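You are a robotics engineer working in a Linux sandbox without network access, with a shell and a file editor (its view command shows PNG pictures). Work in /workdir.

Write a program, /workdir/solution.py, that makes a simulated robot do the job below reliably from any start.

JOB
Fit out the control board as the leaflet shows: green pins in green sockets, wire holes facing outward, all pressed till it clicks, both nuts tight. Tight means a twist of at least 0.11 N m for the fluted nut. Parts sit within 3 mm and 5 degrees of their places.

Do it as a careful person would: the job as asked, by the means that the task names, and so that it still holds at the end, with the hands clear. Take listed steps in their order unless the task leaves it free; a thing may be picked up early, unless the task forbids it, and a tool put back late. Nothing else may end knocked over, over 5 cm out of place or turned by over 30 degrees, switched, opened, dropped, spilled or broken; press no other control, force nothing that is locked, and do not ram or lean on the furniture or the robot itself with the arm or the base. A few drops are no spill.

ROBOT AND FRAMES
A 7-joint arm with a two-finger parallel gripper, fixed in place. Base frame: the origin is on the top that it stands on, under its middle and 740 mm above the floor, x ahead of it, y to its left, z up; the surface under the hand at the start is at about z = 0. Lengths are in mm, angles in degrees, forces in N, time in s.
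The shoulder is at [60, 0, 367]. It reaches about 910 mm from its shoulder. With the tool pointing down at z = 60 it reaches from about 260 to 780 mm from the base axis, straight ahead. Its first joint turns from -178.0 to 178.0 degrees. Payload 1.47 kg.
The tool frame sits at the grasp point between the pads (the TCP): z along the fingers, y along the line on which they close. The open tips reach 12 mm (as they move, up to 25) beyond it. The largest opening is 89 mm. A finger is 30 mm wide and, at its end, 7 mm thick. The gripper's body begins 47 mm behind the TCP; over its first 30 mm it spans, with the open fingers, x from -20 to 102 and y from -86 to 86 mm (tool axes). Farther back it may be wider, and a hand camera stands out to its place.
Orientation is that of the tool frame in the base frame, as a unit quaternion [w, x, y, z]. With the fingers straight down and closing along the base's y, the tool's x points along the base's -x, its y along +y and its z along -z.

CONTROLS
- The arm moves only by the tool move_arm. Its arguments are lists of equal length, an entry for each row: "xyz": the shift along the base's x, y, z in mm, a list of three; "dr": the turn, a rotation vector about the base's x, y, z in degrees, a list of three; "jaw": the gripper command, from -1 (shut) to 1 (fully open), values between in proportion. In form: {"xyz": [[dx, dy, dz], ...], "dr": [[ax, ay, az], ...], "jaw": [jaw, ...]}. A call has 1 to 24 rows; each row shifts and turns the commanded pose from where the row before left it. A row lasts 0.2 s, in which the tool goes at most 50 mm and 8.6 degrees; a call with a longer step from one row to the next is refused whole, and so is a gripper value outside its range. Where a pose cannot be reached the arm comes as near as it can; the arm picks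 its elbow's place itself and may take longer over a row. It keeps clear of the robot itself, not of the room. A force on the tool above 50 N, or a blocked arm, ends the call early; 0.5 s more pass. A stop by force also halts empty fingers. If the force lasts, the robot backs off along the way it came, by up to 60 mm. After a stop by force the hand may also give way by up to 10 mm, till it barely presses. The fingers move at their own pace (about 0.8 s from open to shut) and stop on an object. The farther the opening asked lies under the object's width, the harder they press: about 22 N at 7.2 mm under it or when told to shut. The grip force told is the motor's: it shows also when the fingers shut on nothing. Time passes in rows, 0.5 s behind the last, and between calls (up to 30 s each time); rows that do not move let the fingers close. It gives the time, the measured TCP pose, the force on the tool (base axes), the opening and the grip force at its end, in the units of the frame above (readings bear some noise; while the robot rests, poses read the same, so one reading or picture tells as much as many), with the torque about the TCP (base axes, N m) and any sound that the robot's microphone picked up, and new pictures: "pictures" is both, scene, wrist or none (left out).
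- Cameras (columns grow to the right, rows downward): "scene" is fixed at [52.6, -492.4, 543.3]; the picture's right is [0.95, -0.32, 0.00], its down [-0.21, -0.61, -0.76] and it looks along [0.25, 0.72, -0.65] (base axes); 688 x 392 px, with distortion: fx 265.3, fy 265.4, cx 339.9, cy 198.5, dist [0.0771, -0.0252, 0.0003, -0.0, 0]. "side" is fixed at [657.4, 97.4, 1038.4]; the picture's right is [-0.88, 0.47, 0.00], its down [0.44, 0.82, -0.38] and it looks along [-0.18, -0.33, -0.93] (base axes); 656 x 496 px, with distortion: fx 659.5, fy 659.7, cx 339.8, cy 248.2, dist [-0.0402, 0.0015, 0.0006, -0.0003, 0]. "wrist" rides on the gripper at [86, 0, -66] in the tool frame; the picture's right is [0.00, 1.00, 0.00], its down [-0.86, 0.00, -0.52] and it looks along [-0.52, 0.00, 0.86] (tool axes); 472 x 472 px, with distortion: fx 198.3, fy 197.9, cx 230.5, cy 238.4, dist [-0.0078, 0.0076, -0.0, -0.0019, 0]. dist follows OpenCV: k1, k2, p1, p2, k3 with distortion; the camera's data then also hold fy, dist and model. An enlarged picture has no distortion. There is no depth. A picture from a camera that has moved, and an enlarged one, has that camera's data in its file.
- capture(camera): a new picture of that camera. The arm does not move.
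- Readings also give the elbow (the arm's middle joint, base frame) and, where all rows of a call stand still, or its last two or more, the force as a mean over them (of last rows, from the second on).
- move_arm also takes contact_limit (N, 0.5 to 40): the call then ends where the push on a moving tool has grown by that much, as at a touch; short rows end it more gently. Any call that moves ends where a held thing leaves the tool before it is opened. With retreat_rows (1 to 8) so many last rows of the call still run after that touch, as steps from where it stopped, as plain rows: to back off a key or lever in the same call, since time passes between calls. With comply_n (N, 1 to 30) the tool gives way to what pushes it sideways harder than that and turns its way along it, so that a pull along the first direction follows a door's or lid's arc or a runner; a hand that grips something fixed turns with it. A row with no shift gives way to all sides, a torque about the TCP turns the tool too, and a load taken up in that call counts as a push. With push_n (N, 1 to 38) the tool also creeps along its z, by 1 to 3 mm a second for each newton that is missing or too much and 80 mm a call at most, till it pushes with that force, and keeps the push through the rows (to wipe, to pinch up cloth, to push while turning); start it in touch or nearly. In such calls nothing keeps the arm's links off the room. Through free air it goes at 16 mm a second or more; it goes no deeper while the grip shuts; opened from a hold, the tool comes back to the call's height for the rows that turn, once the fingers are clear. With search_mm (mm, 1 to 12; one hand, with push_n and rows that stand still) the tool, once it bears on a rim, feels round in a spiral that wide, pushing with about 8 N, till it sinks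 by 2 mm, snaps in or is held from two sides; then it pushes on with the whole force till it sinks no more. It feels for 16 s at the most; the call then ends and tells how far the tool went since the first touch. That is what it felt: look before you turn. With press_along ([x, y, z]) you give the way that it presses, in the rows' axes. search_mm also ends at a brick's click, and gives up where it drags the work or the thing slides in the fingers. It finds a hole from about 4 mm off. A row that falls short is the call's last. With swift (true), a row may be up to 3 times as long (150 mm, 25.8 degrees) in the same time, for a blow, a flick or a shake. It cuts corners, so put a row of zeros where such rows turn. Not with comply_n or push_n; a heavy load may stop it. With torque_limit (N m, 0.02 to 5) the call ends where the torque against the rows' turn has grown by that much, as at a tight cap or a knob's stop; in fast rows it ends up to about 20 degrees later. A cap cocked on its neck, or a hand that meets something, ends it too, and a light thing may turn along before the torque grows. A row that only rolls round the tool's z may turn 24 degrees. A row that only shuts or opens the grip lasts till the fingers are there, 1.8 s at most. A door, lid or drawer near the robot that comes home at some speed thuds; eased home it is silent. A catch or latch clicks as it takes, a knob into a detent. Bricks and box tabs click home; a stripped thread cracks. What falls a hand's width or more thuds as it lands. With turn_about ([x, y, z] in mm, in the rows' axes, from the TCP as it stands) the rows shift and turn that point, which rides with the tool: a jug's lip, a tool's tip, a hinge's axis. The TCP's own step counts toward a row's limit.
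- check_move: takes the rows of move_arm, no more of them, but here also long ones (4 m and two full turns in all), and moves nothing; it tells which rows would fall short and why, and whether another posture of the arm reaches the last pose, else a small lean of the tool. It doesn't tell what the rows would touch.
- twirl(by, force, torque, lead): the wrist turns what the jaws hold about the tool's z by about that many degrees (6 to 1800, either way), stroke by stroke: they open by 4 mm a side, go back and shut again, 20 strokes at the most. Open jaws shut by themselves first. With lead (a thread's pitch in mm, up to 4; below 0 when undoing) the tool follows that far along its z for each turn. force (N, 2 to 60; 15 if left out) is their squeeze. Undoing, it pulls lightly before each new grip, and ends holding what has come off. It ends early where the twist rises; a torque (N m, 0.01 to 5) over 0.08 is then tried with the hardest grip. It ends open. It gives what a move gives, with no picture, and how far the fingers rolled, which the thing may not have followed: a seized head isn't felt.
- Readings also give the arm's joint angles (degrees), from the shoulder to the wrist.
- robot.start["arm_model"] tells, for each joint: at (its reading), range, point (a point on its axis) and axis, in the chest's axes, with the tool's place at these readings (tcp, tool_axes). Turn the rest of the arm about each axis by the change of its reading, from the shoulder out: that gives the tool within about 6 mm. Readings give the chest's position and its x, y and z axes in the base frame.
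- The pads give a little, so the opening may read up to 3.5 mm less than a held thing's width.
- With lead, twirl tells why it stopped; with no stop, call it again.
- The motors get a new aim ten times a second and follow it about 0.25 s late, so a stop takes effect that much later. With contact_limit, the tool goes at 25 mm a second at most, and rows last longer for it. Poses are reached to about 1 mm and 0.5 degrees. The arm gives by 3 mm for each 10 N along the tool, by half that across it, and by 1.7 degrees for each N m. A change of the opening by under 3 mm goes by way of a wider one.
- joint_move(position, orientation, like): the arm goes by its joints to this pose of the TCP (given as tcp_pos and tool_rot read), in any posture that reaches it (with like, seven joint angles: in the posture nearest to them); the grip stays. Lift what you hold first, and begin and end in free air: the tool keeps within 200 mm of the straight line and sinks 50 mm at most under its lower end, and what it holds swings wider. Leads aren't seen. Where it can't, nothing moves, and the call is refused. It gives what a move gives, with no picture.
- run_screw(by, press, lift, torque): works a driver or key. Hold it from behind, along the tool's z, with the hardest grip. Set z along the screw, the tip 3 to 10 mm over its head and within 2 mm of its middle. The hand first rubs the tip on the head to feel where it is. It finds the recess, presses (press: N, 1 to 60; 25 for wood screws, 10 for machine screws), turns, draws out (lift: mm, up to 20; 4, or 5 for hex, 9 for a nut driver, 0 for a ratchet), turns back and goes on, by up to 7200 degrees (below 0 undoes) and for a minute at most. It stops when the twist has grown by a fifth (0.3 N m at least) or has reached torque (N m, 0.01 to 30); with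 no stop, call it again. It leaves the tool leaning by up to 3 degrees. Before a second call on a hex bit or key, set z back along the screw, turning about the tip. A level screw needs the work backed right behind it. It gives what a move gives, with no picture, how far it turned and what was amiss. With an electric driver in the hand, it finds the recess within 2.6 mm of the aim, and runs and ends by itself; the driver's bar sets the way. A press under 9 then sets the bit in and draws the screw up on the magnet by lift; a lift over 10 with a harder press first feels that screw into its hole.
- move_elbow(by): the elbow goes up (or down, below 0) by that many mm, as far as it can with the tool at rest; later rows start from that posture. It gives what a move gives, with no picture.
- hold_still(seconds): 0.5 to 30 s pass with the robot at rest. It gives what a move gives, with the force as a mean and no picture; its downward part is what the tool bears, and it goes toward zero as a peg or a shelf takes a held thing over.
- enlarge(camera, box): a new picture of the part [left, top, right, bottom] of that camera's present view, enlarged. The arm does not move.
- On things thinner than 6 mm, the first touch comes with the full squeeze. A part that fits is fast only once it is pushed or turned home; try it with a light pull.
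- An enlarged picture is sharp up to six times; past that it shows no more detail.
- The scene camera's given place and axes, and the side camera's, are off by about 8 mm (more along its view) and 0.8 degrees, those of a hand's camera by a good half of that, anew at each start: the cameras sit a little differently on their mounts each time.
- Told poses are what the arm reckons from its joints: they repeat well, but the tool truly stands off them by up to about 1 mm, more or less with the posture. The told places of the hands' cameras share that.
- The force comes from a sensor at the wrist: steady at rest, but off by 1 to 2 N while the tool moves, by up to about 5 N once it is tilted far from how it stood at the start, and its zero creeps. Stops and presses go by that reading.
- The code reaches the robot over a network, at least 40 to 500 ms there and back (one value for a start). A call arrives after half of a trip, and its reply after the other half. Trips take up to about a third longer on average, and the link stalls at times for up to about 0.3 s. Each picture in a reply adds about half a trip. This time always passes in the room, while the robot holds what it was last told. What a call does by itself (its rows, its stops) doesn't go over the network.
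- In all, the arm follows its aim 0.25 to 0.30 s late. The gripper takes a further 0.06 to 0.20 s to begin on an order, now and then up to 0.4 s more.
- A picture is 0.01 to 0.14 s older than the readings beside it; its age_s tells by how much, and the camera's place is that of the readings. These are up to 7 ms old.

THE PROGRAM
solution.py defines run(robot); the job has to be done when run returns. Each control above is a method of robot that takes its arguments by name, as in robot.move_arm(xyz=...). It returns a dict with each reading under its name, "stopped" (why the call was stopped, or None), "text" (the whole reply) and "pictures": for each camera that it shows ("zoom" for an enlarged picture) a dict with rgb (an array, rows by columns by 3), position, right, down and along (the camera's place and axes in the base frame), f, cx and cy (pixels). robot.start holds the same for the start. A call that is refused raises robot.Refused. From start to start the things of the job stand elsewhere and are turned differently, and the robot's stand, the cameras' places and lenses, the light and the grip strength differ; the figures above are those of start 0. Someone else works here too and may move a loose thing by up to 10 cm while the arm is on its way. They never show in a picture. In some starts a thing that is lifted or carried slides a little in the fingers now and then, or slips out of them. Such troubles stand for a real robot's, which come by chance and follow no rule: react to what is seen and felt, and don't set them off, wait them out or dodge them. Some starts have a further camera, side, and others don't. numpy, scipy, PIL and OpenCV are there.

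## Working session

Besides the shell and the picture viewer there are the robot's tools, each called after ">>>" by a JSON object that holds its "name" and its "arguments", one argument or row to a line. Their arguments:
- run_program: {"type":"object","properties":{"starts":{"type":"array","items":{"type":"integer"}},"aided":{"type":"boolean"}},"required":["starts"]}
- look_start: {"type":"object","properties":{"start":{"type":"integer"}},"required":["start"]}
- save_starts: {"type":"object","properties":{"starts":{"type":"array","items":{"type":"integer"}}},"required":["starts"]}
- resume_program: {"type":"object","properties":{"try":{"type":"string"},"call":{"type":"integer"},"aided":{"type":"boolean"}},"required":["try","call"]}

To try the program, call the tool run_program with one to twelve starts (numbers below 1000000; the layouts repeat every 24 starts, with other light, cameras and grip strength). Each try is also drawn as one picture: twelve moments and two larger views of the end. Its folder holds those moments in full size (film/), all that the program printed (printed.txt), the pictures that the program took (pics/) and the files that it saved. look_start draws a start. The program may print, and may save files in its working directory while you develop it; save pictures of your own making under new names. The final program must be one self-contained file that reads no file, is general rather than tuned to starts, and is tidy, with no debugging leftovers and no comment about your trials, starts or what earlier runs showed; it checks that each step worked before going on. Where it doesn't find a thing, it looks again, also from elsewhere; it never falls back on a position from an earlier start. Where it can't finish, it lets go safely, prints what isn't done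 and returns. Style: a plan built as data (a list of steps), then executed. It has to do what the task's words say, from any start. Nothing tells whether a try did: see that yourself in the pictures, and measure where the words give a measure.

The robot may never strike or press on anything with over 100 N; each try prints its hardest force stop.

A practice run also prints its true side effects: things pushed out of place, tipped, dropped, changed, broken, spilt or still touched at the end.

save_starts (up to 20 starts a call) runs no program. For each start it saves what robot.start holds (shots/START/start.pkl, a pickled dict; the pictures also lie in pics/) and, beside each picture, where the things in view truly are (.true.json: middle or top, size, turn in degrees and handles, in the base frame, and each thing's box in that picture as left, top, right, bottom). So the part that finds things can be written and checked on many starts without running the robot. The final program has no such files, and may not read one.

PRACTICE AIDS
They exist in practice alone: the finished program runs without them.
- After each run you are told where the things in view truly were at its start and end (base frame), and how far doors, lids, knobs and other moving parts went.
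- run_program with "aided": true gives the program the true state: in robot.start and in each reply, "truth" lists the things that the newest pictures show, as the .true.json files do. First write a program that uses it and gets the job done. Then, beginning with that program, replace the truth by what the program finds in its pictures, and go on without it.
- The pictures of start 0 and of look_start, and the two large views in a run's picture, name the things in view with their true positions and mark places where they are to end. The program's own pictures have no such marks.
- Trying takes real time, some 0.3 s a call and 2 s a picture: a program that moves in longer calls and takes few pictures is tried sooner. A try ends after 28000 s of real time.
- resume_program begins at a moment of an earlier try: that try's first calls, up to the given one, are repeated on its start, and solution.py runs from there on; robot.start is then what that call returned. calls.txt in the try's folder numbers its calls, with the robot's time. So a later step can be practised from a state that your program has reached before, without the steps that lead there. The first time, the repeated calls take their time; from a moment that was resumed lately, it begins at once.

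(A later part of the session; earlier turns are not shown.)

View /workdir/tmp/end_a.jpg

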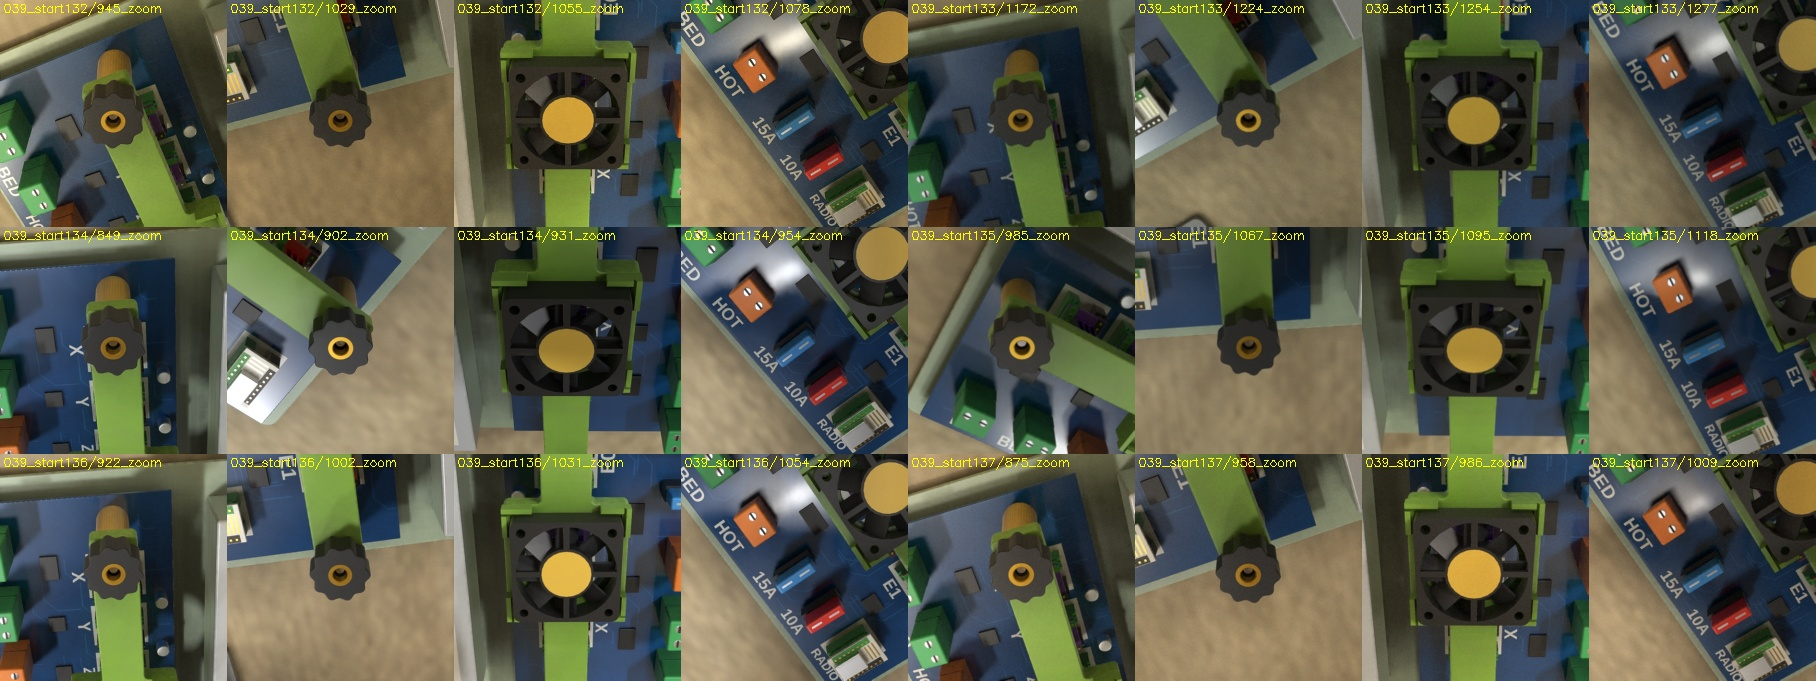

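View /workdir/tmp/end_b.jpg

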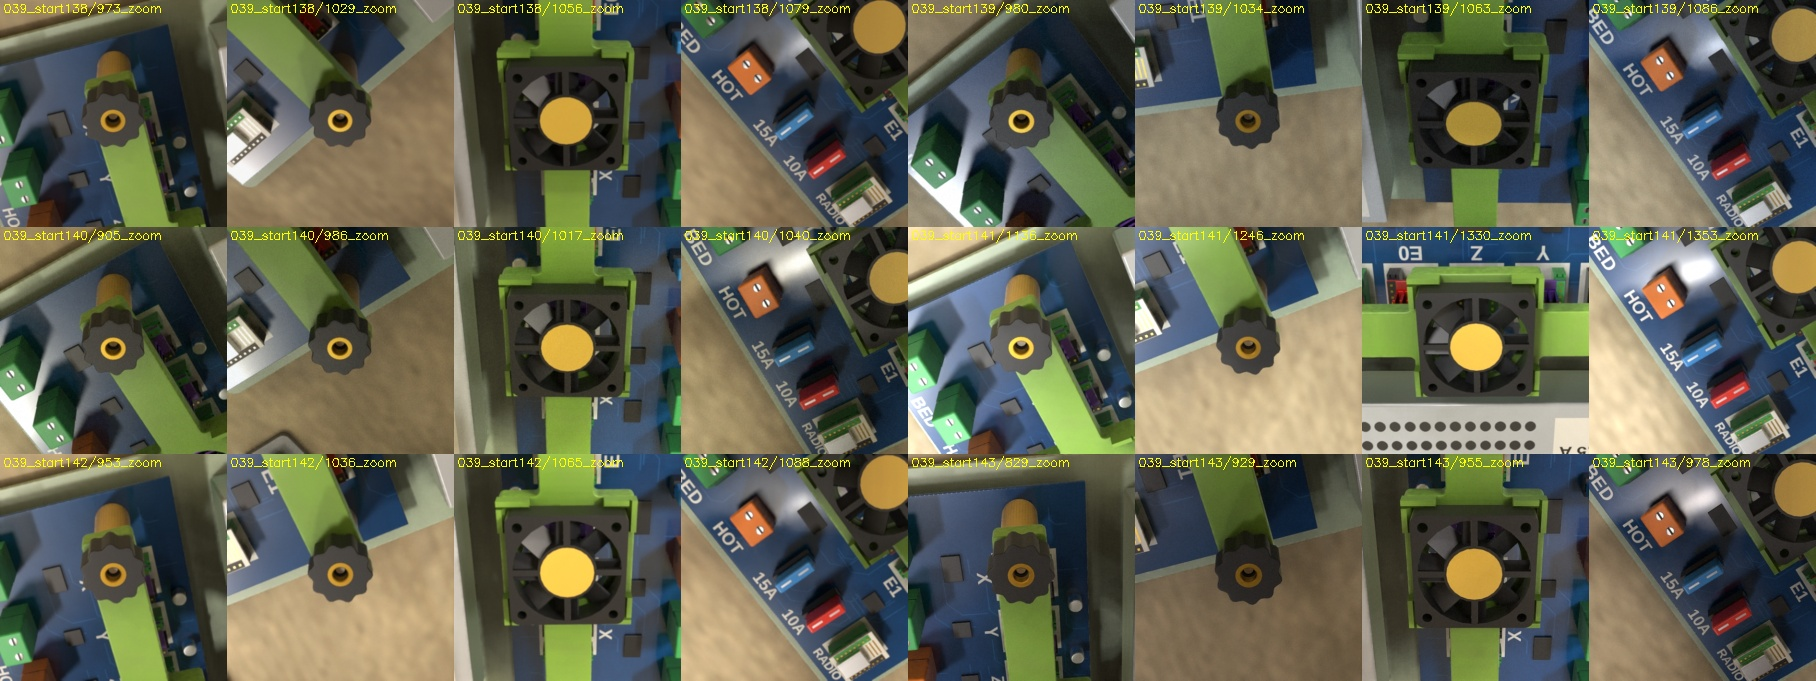

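View /workdir/runs/039_start141/film.png

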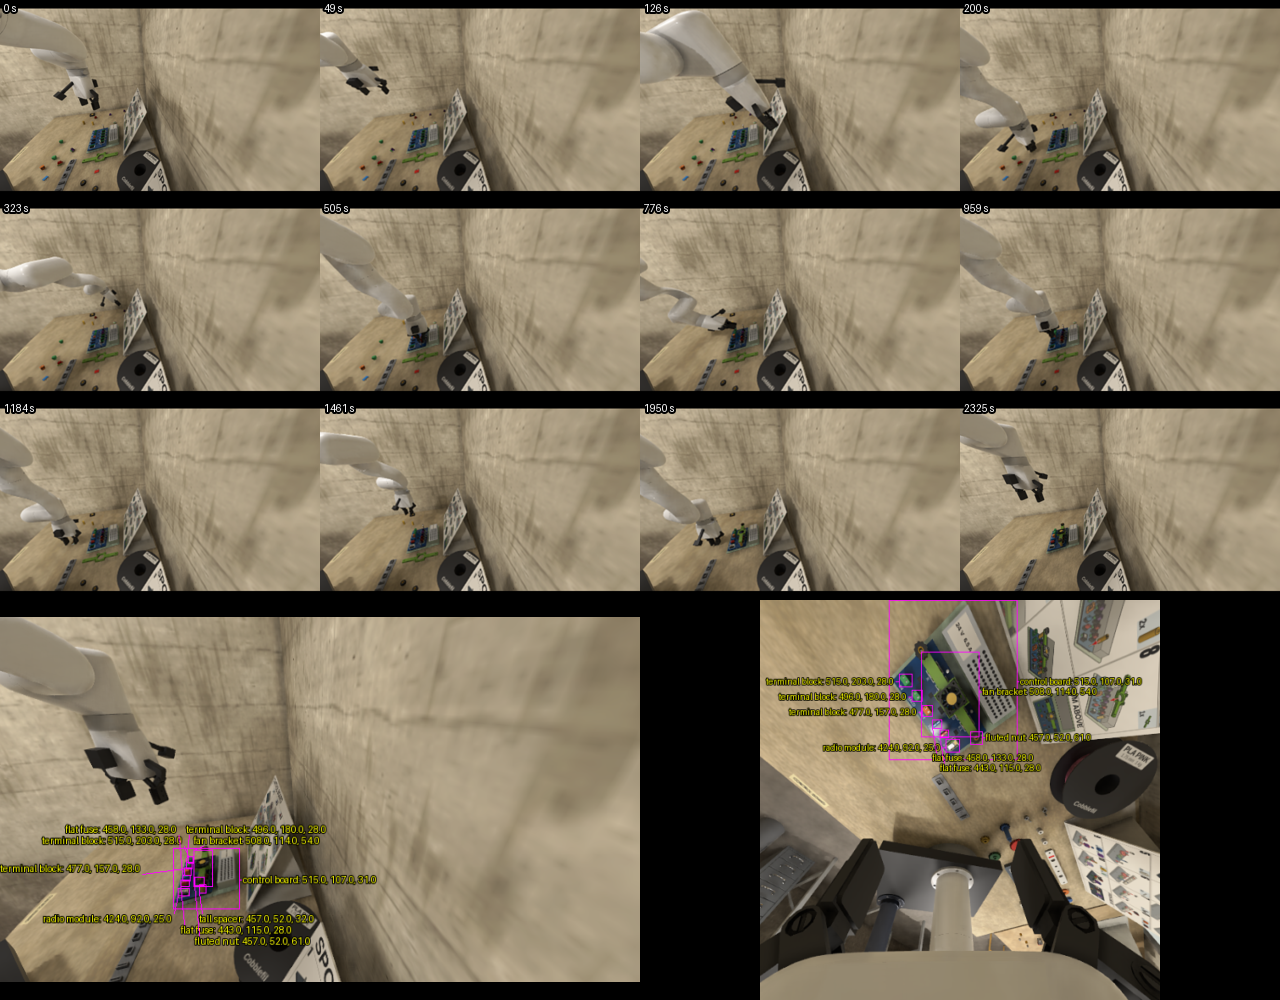

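```bash
cd /workdir && cat src/a_geom.py src/b_colour.py src/b_shape.py src/c_models.py | cut -c1-160
```

```text
"""Fits out the control board as its leaflet shows, guided by the hand camera.

Lengths are in mm, angles in degrees. A pose is a 4 x 4 matrix in the base frame.
"""
import re
from collections import Counter, deque, namedtuple
from contextlib import suppress
from copy import copy
from functools import cache
from itertools import islice, product

import cv2
import numpy as np
from numpy.linalg import inv, norm
from scipy import ndimage
from scipy.optimize import least_squares
from scipy.spatial import ConvexHull, KDTree
from scipy.spatial.transform import Rotation

# ---------------------------------------------------------------- poses

UP = np.array([0.0, 0.0, 1.0])


def shift(x=0.0, y=0.0, z=0.0):
    pose = np.eye(4)
    pose[:3, 3] = x, y, z
    return pose


def turn(x=0.0, y=0.0, z=0.0):
    pose = np.eye(4)
    pose[:3, :3] = Rotation.from_rotvec([x, y, z], degrees=True).as_matrix()
    return pose


def motion(six):
    return shift(*six[:3]) @ turn(*six[3:])


def six_of(pose):
    return np.r_[pose[:3, 3], Rotation.from_matrix(pose[:3, :3]).as_rotvec(degrees=True)]


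def apply(pose, points):
    return np.asarray(points, float) @ pose[:3, :3].T + pose[:3, 3]


def turned_about(point, x=0.0, y=0.0, z=0.0):
    return shift(*point) @ turn(x, y, z) @ shift(*-np.asarray(point))


def heading(vector):
    return np.degrees(np.arctan2(vector[1], vector[0]))


def levelled(pose, height):
    return shift(*pose[:2, 3], height) @ turn(z=heading(pose[:, 0]))


def ring(centre, radius):
    around = np.radians(np.arange(0, 360, 15))
    return centre + radius * np.c_[np.cos(around), np.sin(around), 0 * around]


def angle_between(a, b):
    return np.degrees(np.arccos(np.clip(a @ b / norm(a) / norm(b), -1, 1)))


def facing_down(direction):
    """The turn that takes a direction to straight down."""
    return turn(y=180 - angle_between(direction, UP)) @ turn(z=-heading(direction))


# ---------------------------------------------------------------- colours
# Each colour as it shows beside a bench top of BENCH, and how far its lightness, depth and hue vary.

BENCH = np.array([150.0, 131.0, 104.0])
COLOURS = {
    "bench": ((138, 119, 91), 0.30, 0.07, 0.03), "black": ((42, 39, 37), 0.50, 0.12, 0.06),
    "green": ((58, 112, 60), 0.42, 0.12, 0.13), "red": ((140, 36, 28), 0.55, 0.35, 0.13),
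    "purple": ((52, 30, 72), 0.45, 0.30, 0.09), "orange": ((170, 92, 50), 0.38, 0.15, 0.06),
    "blue": ((55, 115, 175), 0.30, 0.12, 0.05), "pcb": ((41, 60, 95), 0.40, 0.22, 0.06),
    "white": ((170, 162, 156), 0.22, 0.05, 0.025), "metal": ((140, 135, 134), 0.45, 0.06, 0.025),
    "yellow": ((150, 116, 54), 0.42, 0.13, 0.04), "lime": ((105, 132, 62), 0.30, 0.10, 0.06),
    "mint": ((105, 110, 96), 0.45, 0.06, 0.04),
}
COLOUR_NAMES = list(COLOURS)
COLOUR_MEANS = np.log([rgb / BENCH + 0.05 for rgb, *_ in COLOURS.values()])


def colour_evidence(image):
    """For each pixel and colour: from -1 (surely not that colour) to 1 (that, and not the bench)."""
    grey, logs, odds = np.ones(3) / np.sqrt(3), np.log(image), []
    for mean, (_, lightness, depth, hue) in zip(COLOUR_MEANS, COLOURS.values()):
        tint = (mean - mean.mean()) / norm(mean - mean.mean())
        scaled = (logs - mean) @ np.array([grey / np.sqrt(3) / lightness, tint / depth, np.cross(grey, tint) / hue]).T
        odds.append((1 + (scaled ** 2).sum(-1) / 6) ** -4.5 / (lightness * depth * hue))
    odds = np.stack(odds, -1)
    otherwise = 0.7 * odds[..., :1] + 0.3 * odds.mean(-1, keepdims=True) + 0.1
    return np.clip(np.log(odds / otherwise) / 3.5, -1, 1).astype(np.float32)


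# ---------------------------------------------------------------- shapes

def thinned(points, spacing):
    return points[np.unique(np.rint(points / spacing), axis=0, return_index=True)[1]]


class Solid:
    """A convex piece of one colour, less an optional convex bore."""

    def __init__(self, colour, points, bore=None):
        self.colour, self.points, self.bore = COLOUR_NAMES.index(colour), np.array(points, float), bore
        hull = ConvexHull(self.points)
        self.planes, self.volume = np.unique(hull.equations.round(5) + 0.0, axis=0), hull.volume
        on = (np.abs(self.points @ self.planes[:, :3].T + self.planes[:, 3]) < 2e-3).astype(int)
        self.edges = np.argwhere(np.triu(on @ on.T >= 2, 1))

    def span(self, origin, rays):
        """Depths at which the rays enter and leave, and the faces' normals there."""
        slope = rays @ self.planes[:, :3].T + 1e-12
        depth = -(self.planes[:, :3] @ origin + self.planes[:, 3]) / slope
        enter, leave = np.where(slope < 0, depth, -np.inf), np.where(slope > 0, depth, np.inf)
        return enter.max(1), leave.min(1), self.planes[enter.argmax(1), :3], self.planes[leave.argmin(1), :3]

    def hit(self, origin, rays):
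        near, far, normal, _ = self.span(origin, rays)
        if self.bore:
            start, end, _, wall = self.bore.span(origin, rays)
            hollow = (start <= near + 0.05) & (near < end) & (start < end)
            near, normal = np.where(hollow, end + 0.02, near), np.where(hollow[:, None], -wall, normal)
        return np.where((near < far) & (near > 0), near, np.inf), normal


class Body:
    """A rigid thing made of solids."""

    def __init__(self, solids):
        self.solids = solids
        pieces = solids + [s.bore for s in solids if s.bore]
        self.ends = np.concatenate([s.points[s.edges] for s in pieces])
        self.points = np.concatenate([s.points for s in solids])
        self.low, self.high = self.points.min(0), self.points.max(0)
        self.middle = (self.low + self.high) / 2
        self.radius = norm(self.points - self.middle, axis=1).max()
        self.centres = np.array([s.points.mean(0) for s in solids])
        self.weight = np.average(self.centres, axis=0, weights=[s.volume for s in solids])
        self.radii = np.array([norm(s.points - c, axis=1).max() for s, c in zip(solids, self.centres)])
        self.outline = thinned(np.concatenate([np.linspace(a, b, int(norm(b - a) / 2) + 2) for a, b in self.ends]), 1.5)


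def box(colour, x, y, width, length, bottom, top, bevel=0.0, bore=None):
    half = np.array([width, length, top - bottom]) / 2
    insets = bevel * (1 - np.eye(3)) if bevel else np.zeros((1, 3))
    corners = [sign * (half - inset) for sign in product((-1, 1), repeat=3) for inset in insets]
    return Solid(colour, np.array(corners) + [x, y, (bottom + top) / 2], bore)


def disc(colour, x, y, diameter, bottom, top, sides=20, bore=None):
    around = (np.arange(sides) + 0.5) * 2 * np.pi / sides
    radius = diameter / (1 + np.cos(np.pi / sides))
    return Solid(colour, [(x + radius * np.cos(a), y + radius * np.sin(a), z) for z in (bottom, top) for a in around], bore)


def slab(colour, width, length, corner, bottom, top, bore=None):
    """A centred plate with rounded corners."""
    arc = np.radians([0, 30, 60, 90])
    outline = np.c_[width / 2 - corner * (1 - np.cos(arc)), length / 2 - corner * (1 - np.sin(arc))]
    return Solid(colour, [(sx * x, sy * y, z) for sx, sy, z in product((-1, 1), (-1, 1), (bottom, top)) for x, y in outline], bore)


# ---------------------------------------------------------------- the kit
# Each part has its origin in the middle of its underside and the board's axes when fitted:
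# x from the IN socket toward the radio, y toward the power supply.

BENCH_TOP, BOARD_LEVEL, PCB_TOP, POCKET_TOP, STUD_TOP = 0.5, 0.35, 15.6, 24.6, 61.0
DRIVER_SOCKETS = [(x, -9, 24.1) for x in (-54, -27, 0, 27, 54)]
TERMINAL_SOCKETS = [(x, -60) for x in (-74, -44, -14)]
FUSE_SOCKETS = [(x, -60) for x in (16, 40)]
RADIO_SOCKET = (70, -60, 25.0)
STUDS = [(-80, -9), (80, -9)]
VENT_PITCH = 6.63
PIN_ROWS = (("green", -6.35), ("black", 6.35))


def board_body():
    solids = [slab("mint", 200, 180, 5, 0, 5.8), box("pcb", 0, -33, 183.6, 99.8, PCB_TOP - 1.6, PCB_TOP),
              box("mint", 0, 58.8, 169.2, 51.3, 5.8, 35.2), box("white", 0, 58.8, 169.2, 51.3, 35.2, 35.7)]
    for x, y, top in DRIVER_SOCKETS + [RADIO_SOCKET]:
        solids.append(box("white", x, y, 22.6, 26.6, PCB_TOP, PCB_TOP + 0.02))
        solids += [box(colour, x + row, y, 4.95, 22.5, PCB_TOP, top) for colour, row in PIN_ROWS]
    for colour, (x, y) in zip(("green", "green", "orange"), TERMINAL_SOCKETS):
        solids.append(box(colour, x, y, 15.6, 11.6, PCB_TOP, POCKET_TOP, bore=box(colour, x, y, 11.3, 7.3, PCB_TOP, POCKET_TOP)))
    solids += [box("black", x, y, 6.6, 20.5, PCB_TOP, POCKET_TOP) for x, y in FUSE_SOCKETS]
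    solids += [box("black", x, -39, width, 8, PCB_TOP, 16.9) for x, width in ((-60, 12), (-30, 8), (2, 14), (55, 10))]
    solids += [disc("white", x, 11, 5.9, 20.9, 21.4, 12) for x in (-40.5, -13.5, 13.5, 40.5)]
    solids += [disc("metal", x, y, 5, PCB_TOP, STUD_TOP, 8) for x, y in STUDS]
    solids += [disc("black", -23.05 + VENT_PITCH * i, 45 + 10.4 * j, 4.7, 35.7, 35.72, 8) for i in range(16) for j in range(4)]
    return Body(solids)


def pin_headers():
    solids = []
    for colour, row in PIN_ROWS:
        solids += [box(colour, row, 0, 3.9, 20.2, 6.1, 8.6), box(colour, row, 0, 3.2, 20.4, 10.2, 10.26)]
        solids += [box("yellow", row, 2.54 * (k - 3.5), 0.8, 0.8, 0, 6.1) for k in range(8)]
    return solids


def driver_body(colour):
    fins = [box(colour, 2.65 * k, 0, 0.95, 13.9, 12.3, 22) for k in (-1.5, -0.5, 0.5, 1.5)]
    return Body([box(colour, 0, 0, 16.7, 20.4, 8.6, 10.2), box(colour, 0, 0, 8.9, 13.9, 10.2, 12.3)] + fins + pin_headers())


def radio_body():
    aerial = [box("yellow", 0, y, 8, 0.75, 10.2, 10.25) for y in (6.3, 8.3, 10.3)]
    return Body([box("white", 0, 0, 16.6, 24.9, 8.6, 10.2), box("metal", 0, -3.3, 9, 15.1, 10.2, 13.4)] + aerial + pin_headers())


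def terminal_body(colour):
    screws = [disc("metal", x, 1.5, 3.65, 23, 23.2, 12) for x in (-3.8, 3.8)]
    holes = [box("black", x, -5.95, 4.5, 0.2, 12, 18) for x in (-3.8, 3.8)]
    return Body([box(colour, 0, 0, 15.4, 11.9, 8, 23, bevel=0.6), box(colour, 0, 0, 10.4, 6.4, 0, 8)] + screws + holes)


def fuse_body(colour):
    return Body([box(colour, 0, 0, 5, 18.8, 6.7, 19, bevel=0.45)] + [box("metal", 0, y, 0.7, 5.3, 0, 6.7) for y in (-4.7, 4.7)])


def spacer_body():
    return Body([disc("yellow", 0, 0, 14, 0, 31.6, 24, bore=disc("yellow", 0, 0, 5.5, 0, 31.6, 16))])


def nut_body():
    flutes = [disc("black", 8.76 * np.cos(a), 8.76 * np.sin(a), 4, 0, 11, 10) for a in np.radians(np.arange(0, 360, 36))]
    ring = disc("yellow", 0, 0, 8.5, 11, 11.05, 16, bore=disc("yellow", 0, 0, 5.1, 11, 11.05, 16))
    return Body([disc("black", 0, 0, 19, 0, 11), ring] + flutes)


def fan_body():
    return Body([slab("black", 40, 40, 3, 0, 10), disc("yellow", 0, 0, 18.5, 10, 10.1, 24)])


def bracket_body():
    solids = [slab("lime", 45.8, 45.8, 1, 0, 8, bore=disc("lime", 0, 0, 31.9, 0, 8, 24))]
    for side in (-1, 1):
        solids.append(box("lime", side * 54.5, 0, 69, 17.9, 0, 8, bore=disc("lime", side * 80, 0, 5.7, 0, 8, 12)))
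        for other in (-1, 1):
            solids += [box("lime", side * 17.55, other * 21.55, 10.7, 2.7, 8, 13),
                       box("lime", side * 21.55, other * 17.55, 2.7, 10.7, 8, 13)]
    return Body(solids)


# ---------------------------------------------------------------- the hand

FULL_OPENING = 89.0
TOOL_DOWN = turn(y=180)
CAMERA_PLACE = [86, 0, -66]


def tip_reach(opening):
    """How far the fingertips stand out beyond the TCP."""
    return np.sqrt(55.0 ** 2 - (opening / 2 - 9.4) ** 2) - 30.0


def fingertip_height(tool, opening):
    return apply(tool, list(product((-15, 15), (-opening / 2 - 7, opening / 2 + 7), [tip_reach(opening)])))[:, 2].min()


def fingers_body(opening):
    def plate(width, corner, inner, outer, short):
        arc = np.radians(np.linspace(0, 90, 5))
        end = tip_reach(opening) - short
        outline = [(width / 2 - corner * (1 - np.cos(a)), end - corner * (1 - np.sin(a))) for a in arc] + [(width / 2, end - 38)]
        return [Solid("black", [(sx * x, side * (opening / 2 + y), z) for sx in (-1, 1) for y in (inner, outer) for x, z in outline])
                for side in (-1, 1)]

    return Body(plate(30, 3, 0, 2, 1.4) + plate(32, 4, 2, 6.95, 0) + plate(16.3, 7, 6.95, 13.7, 7.8))


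def hand_boxes(width, opening):
    """Boxes (low and high corner, tool frame) round the hand while its fingers go from an opening to a width."""
    tip, inner, outer = tip_reach(width), width / 2 + 1.2, opening / 2
    halves = [(15.3, inner, outer + 7, -26, tip), (8.2, inner, outer + 13.7, -26, tip - 7.8),
              (12, inner, outer + 20, -45, -10), (12, 0, outer + 36, -50, -24)]
    boxes = [[(-x, min(side * a, side * b), back), (x, max(side * a, side * b), front)]
             for x, a, b, back, front in halves for side in (-1, 1)]
    knuckle = 62 + 0.3 * opening
    boxes += [[(-12, -knuckle, -82), (12, knuckle, -38)], [(-29, -55, -85), (29, 55, -44)], [(-41, -56, -250), (41, 56, -80)],
              [(72, -17, -104), (113, 17, -60)], [(30, -13, -132), (100, 13, -82)], [(-60, -28, -126), (-30, 28, -79)]]
    return np.array(boxes, float)
```

```bash
cd /workdir && cat src/e_arm.py src/g_kinds.py
```

```text
# ---------------------------------------------------------------- the arm

def pose_of_reading(reading):
    w, x, y, z = reading["tool_rot"]
    pose = shift(*reading["tcp_pos"])
    pose[:3, :3] = Rotation.from_quat([x, y, z, w]).as_matrix()
    return pose


def pose_of_camera(picture):
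    pose = shift(*picture["position"])
    pose[:3, :3] = Rotation.from_matrix(np.c_[picture["right"], picture["down"], picture["along"]]).as_matrix()
    return pose


def jaw_for(opening):
    return float(np.clip(2 * opening / FULL_OPENING - 1, -1, 1))


class Kinematics:
    """The arm's joints, after the model that the robot gives of itself."""

    def __init__(self, start):
        model, chest = start["arm_model"], np.array(start["chest position"])
        self.at, self.range = np.array(model["at"]), np.array(model["range"])
        self.points, self.axes = np.array(model["point"]) + chest, np.array(model["axis"])
        self.tool = shift(*(model["tcp"] + chest))
        self.tool[:3, :3] = Rotation.from_matrix(np.transpose(model["tool_axes"])).as_matrix()
        self.foot = self.points[0] * [1, 1, 0]

    def forward(self, joints):
        """The tool's pose, and a point on each joint's axis and its direction."""
        turns = Rotation.from_rotvec(self.axes * (joints - self.at)[:, None], degrees=True).as_matrix()
        pose, points, axes = np.eye(4), [], []
        for rotation, point, axis in zip(turns, self.points, self.axes):
            points.append(apply(pose, point))
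            axes.append(pose[:3, :3] @ axis)
            pose[:3, 3] += pose[:3, :3] @ (point - rotation @ point)
            pose[:3, :3] = pose[:3, :3] @ rotation
        return pose @ self.tool, np.array(points), np.array(axes)

    def refine(self, goal, joints, margin=6.0):
        """Joint angles near the given ones that put the tool at the goal, or None."""
        low, high = self.range[:, 0] + margin, self.range[:, 1] - margin
        low[3] = 14.0
        for _ in range(40):
            pose, points, axes = self.forward(joints)
            error = np.r_[goal[:3, 3] - pose[:3, 3], 4 * six_of(goal @ inv(pose))[3:]]
            if norm(error) < 0.3:
                return joints
            slope = np.r_[np.radians(np.cross(axes, pose[:3, 3] - points)).T, 4 * axes.T]
            for _ in range(2):
                change = slope.T @ np.linalg.solve(slope @ slope.T + 0.02 * np.eye(6), error)
                slope = slope * ~((joints <= low) & (change < 0) | (joints >= high) & (change > 0))
            joints = np.clip(joints + change * min(1, 25 / max(np.abs(change).max(), 1e-9)), low, high)
        return None

    def solve(self, goal):
        """An elbow-up posture for the goal, or None."""
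        wrist = apply(goal, [0, 0, -247]) - self.foot
        if norm(wrist - self.points[0] * UP) > 730:
            return None
        swing = heading(wrist)
        bend = np.interp(norm(wrist[:2]), [200, 500, 720], [160, 120, 50])
        for roll, pitch in ((0, 45), (0, -45), (80, 45), (-80, 45)):
            joints = np.array([swing, (150 - bend) * 0.6 + 10, 0, bend, roll, pitch, 0.0])
            local = inv(self.forward(joints)[0]) @ goal
            joints[6] = np.clip(heading(local[:2, 0] + [local[1, 1], -local[0, 1]]), -165, 165)
            joints = self.refine(goal, joints)
            if joints is not None and abs(joints[2]) < 70 and joints[5] > -35:
                return joints
        return None


class Trouble(Exception):
    """Something went wrong in a step; it may be tried again."""


class Defeat(Exception):
    """The work can't go on."""


class Arm:
    """The arm and its gripper, with their latest readings.

    sounds: the snaps and pops heard of late, as parts click home and come loose. pops: where the fingers were at each pop.
    """

    def __init__(self, robot):
        self.robot, self.kinematics = robot, Kinematics(robot.start)
        self.jaw, self.sounds, self.pops = jaw_for(robot.start["gripper_width"]), [], []
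        self.note(robot.start)

    @property
    def clicked(self):
        return self.sounds[-1:] == ["snap"]

    def note(self, reading):
        heard = re.findall("snap|pop", reading.get("heard", ""))
        self.sounds += heard
        if "pop" in heard:
            self.pops.append(apply(self.pose, fingers_body(self.opening).outline))
        self.reading, self.pose, self.opening = reading, pose_of_reading(reading), reading["gripper_width"]
        self.joints = np.array(reading["joint angles"])
        return reading

    def rows(self, shifts, turns, **options):
        return self.note(self.robot.move_arm(xyz=np.array(shifts, float).tolist(), dr=np.array(turns, float).tolist(),
                                             jaw=[self.jaw] * len(shifts), **options))

    def wait(self, count=1, **options):
        return self.rows(np.zeros((count, 3)), np.zeros((count, 3)), **options)

    def grip(self, opening):
        self.jaw = jaw_for(opening)
        self.wait()

    def follow(self, poses, **options):
        """Goes through the poses, one in each row; tells why it was stopped, if it was."""
        steps = [np.r_[b[:3, 3] - a[:3, 3], six_of(b @ inv(a))[3:]] for a, b in zip([self.pose] + poses, poses)]
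        for done in range(0, len(steps), 23):
            rows = np.array(steps[done:done + 23] + [np.zeros(6)])
            if self.rows(rows[:, :3], rows[:, 3:], **options)["stopped"]:
                return self.reading["stopped"]
        return None

    def move(self, goal, pace=30.0, **options):
        """Goes straight to the goal at so many mm a row; tells why it was stopped, if it was."""
        way, spin = goal[:3, 3] - self.pose[:3, 3], six_of(goal @ inv(self.pose))[3:]
        parts = np.linspace(0, 1, int(max(norm(way) / pace, norm(spin) / 6)) + 2)[1:]
        return self.follow([shift(*part * way) @ turned_about(self.pose[:3, 3], *part * spin) @ self.pose for part in parts], **options)

    def twirl(self, angle, torque, lead):
        """Turns what is between the fingers, and leaves them open; True if the twist rose to the torque."""
        stopped = self.note(self.robot.twirl(by=angle, force=15, torque=torque, lead=lead))["stopped"]
        self.jaw = jaw_for(self.opening)
        if stopped and "torque asked for" not in stopped:
            raise Trouble(f"the turning was stopped: {stopped}")
        return bool(stopped)

    def swing(self, joints, goal, splits=2):
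        """Goes by the joints, in shorter legs if need be, or else leads the tool along the way that it would take by them."""
        x, y, z, w = Rotation.from_matrix(goal[:3, :3]).as_quat()
        try:
            self.note(self.robot.joint_move(position=goal[:3, 3].tolist(), orientation=[w, x, y, z], like=joints.tolist()))
            stopped = self.reading["stopped"] or self.wait()["stopped"]
        except self.robot.Refused:
            if splits:
                midway = (self.joints + joints) / 2
                self.swing(midway, self.kinematics.forward(midway)[0], splits - 1)
                return self.swing(joints, goal, splits - 1)
            postures = np.linspace(self.joints, joints, int(np.abs(joints - self.joints).sum() / 6) + 3)[1:]
            stopped = self.follow([self.kinematics.forward(posture)[0] for posture in postures])
        if stopped or norm((goal - self.pose)[:3, 3]) > 10:
            raise Trouble(f"the arm did not get there: {stopped}")


# ---------------------------------------------------------------- kinds of part, and how they can be held

FINGER_PLAY = 7.0
SIDE_STEPS = np.arange(-20.0, 21.0)

# Two opposite faces: the turn of their normal from the part's y, their distance and their extent,
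# the slope of the normal, and the steps in which the hand's pitch about it is tried.
Pinch = namedtuple("Pinch", "angle width breadth bottom top slope stride", defaults=[0, 15])
# The deepest useful pose of the tool in the part's frame, the face's square millimetres in the tool's
# x and z, and the room that the part itself leaves the hand.
Grip = namedtuple("Grip", "tool width boxes face room")


def room_ahead(tool, boxes, points, floor, steps=SIDE_STEPS, behind=0.0):
    """How far the hand may go along its z (below 0: must draw back), for each step along its x.

    points: x, y, z and the margin to keep from each. behind: so much of the way there must be free too.
    """
    up = tool[2, :3]
    height = (np.where(up > 0, boxes[:, 0], boxes[:, 1]) @ up).min() + tool[2, 3] - floor
    room = (height + steps * up[0]) / max(-up[2], 0.05)
    local = np.c_[apply(inv(tool), points[:, :3]), points[:, 3]]
    x, y, z, margin = local[(np.abs(local[:, :3] - [25, 0, -160]) < [130, 115, 205]).all(1)].T
    for low, high in boxes:
        near = (y + margin > low[1]) & (y - margin < high[1]) & (z + margin > low[2] - behind) & (z - margin < high[2])
        if near.any():
            inside = np.abs(x[near, None] - steps - (low[0] + high[0]) / 2) < (high[0] - low[0]) / 2 + margin[near, None]
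            room = np.minimum(room, np.where(inside, (z - margin - high[2])[near, None], np.inf).min(0))
    return room


def with_margin(points, margin):
    return np.c_[points, np.full(len(points), margin)]


def grips_at(body, pinch):
    across, along = np.arange(0.5 - pinch.breadth / 2, pinch.breadth / 2), np.arange(pinch.top - 0.5, pinch.bottom, -1)
    frame = shift(z=along.mean()) @ turn(z=pinch.angle) @ turn(x=pinch.slope)
    face = apply(frame, [(x, 0, z) for x in across for z in along - along.mean()])
    boxes, grips = hand_boxes(pinch.width, pinch.width + FINGER_PLAY), []
    for pitch in range(-180, 180, pinch.stride):
        tool = frame @ turn(y=pitch) @ TOOL_DOWN
        depths = apply(inv(tool), face)[:, 2]
        tool = tool @ shift(z=min(depths.max() + 4, depths.min() + 18) - tip_reach(pinch.width))
        room = room_ahead(tool, boxes, with_margin(body.outline, 0.7), -1e6)
        grips.append(Grip(tool, pinch.width, boxes, apply(inv(tool), face)[:, ::2], np.minimum(room, 0)))
    return grips


def resting_poses(body, symmetries):
    """The different ways in which a body can lie on the bench, the most upright first."""
    planes = np.unique(ConvexHull(body.points).equations.round(4) + 0.0, axis=0)
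    normals, heights = planes[:, :3], -(planes[:, :3] @ body.weight + planes[:, 3])
    nudged = [normals @ turn(*nudge)[:3, :3] for nudge in np.r_[6 * np.eye(3), -6 * np.eye(3)]]
    steady = np.all([(tilted @ normals.T / heights).argmax(1) == np.arange(len(planes)) for tilted in nudged], axis=0)
    downs = []
    for down in sorted(normals[steady], key=lambda n: (n[2], -abs(n[0]))):
        if all(angle_between(down, alike[:3, :3] @ other) > 17 for other in downs for alike in symmetries):
            downs.append(down)
    poses = []
    for down in downs:
        pose = facing_down(down)
        poses.append(shift(*-apply(pose, body.weight)[:2], BENCH_TOP - apply(pose, body.points)[:, 2].min()) @ pose)
    return poses


def tipped_poses(body, rest):
    """Poses just above the bench from which a body, let go, rocks back into a resting pose."""
    points = apply(rest, body.points)
    for way in ring(0, 1)[::6]:
        edge = (points[points[:, 2] < BENCH_TOP + 0.1] @ way).max()
        angle = 0.55 * heading([apply(rest, body.weight)[2], edge])
        pose = turned_about(edge * way, *angle * np.cross(UP, way)) @ rest
        yield shift(z=BENCH_TOP + 3 - apply(pose, body.points)[:, 2].min()) @ pose


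class Kind:
    """A kind of part.

    folds: how often a turn repeats it. lean: how far the hand may lean when fitting it. firm: the mm² that
    the pads should hold then. perches: it is too flat to be taken firmly from the bench, and is first laid on a terminal block.
    """

    def __init__(self, name, body, colours, pinches, folds=1, lean=30, two_ended=False, firm=26, perches=False):
        self.name, self.body, self.colours, self.lean = name, body, [COLOUR_NAMES.index(c) for c in colours], lean
        self.firm, self.perches = firm, perches
        self.symmetries = [turn(z=360 * k / folds) for k in range(folds)]
        angles = sorted({(360 * k // folds + half) % 360 for k in range(folds) for half in (0, 180)})
        self.grips = [g for pinch in pinches for a in angles for g in grips_at(body, pinch._replace(angle=pinch.angle + a))]
        if two_ended:
            self.symmetries += [alike @ turned_about(body.middle, y=180) for alike in self.symmetries]
        self.rests = resting_poses(body, self.symmetries)


DRIVER_PINCHES = [Pinch(0, 13.9, 9, 10.2, 22), Pinch(90, 8.9, 14, 10.2, 22),
                  Pinch(0, 20.4, 16, 8.2, 10.2), Pinch(90, 16.7, 20, 8.2, 10.2)]
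TERMINAL_PINCHES = [Pinch(0, 11.9, 14, 8.5, 22.5), Pinch(90, 15.4, 11, 8.5, 22.5)]
FUSE_PINCHES = [Pinch(0, 18.8, 5, 7, 19, stride=10), Pinch(0, 19, 5, 5, 14, slope=90),
                Pinch(0, 25, 5, 6, 13, slope=-48), Pinch(0, 25, 5, 6, 13, slope=48)]
AXIS_DRIVER = Kind("axis driver", driver_body("purple"), ["purple"], DRIVER_PINCHES)
EXTRUDER_DRIVER = Kind("extruder driver", driver_body("red"), ["red"], DRIVER_PINCHES)
GREEN_TERMINAL = Kind("green terminal block", terminal_body("green"), ["green"], TERMINAL_PINCHES)
ORANGE_TERMINAL = Kind("orange terminal block", terminal_body("orange"), ["orange"], TERMINAL_PINCHES)
BLUE_FUSE = Kind("blue fuse", fuse_body("blue"), ["blue"], FUSE_PINCHES, folds=2, firm=35, perches=True)
RED_FUSE = Kind("red fuse", fuse_body("red"), ["red"], FUSE_PINCHES, folds=2, firm=35, perches=True)
RADIO = Kind("radio module", radio_body(), ["white", "metal"], [Pinch(0, 24.9, 16, 8.2, 10.2), Pinch(90, 16.6, 20, 7.2, 10.2)])
SPACER = Kind("spacer", spacer_body(), ["yellow"], [Pinch(0, 14, 5, 0, 31.6)], folds=12, two_ended=True)
BRACKET = Kind("fan bracket", bracket_body(), ["lime"], [Pinch(0, 45.8, 20, 0, 8)], folds=2, lean=15)
NUT = Kind("fluted nut", nut_body(), ["black"], [Pinch(0, 20.7, 6, 0, 11)], folds=10, lean=0)
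FAN = Kind("fan", fan_body(), ["black", "yellow"], [Pinch(0, 40, 20, 0, 10)], folds=4, lean=15)
```

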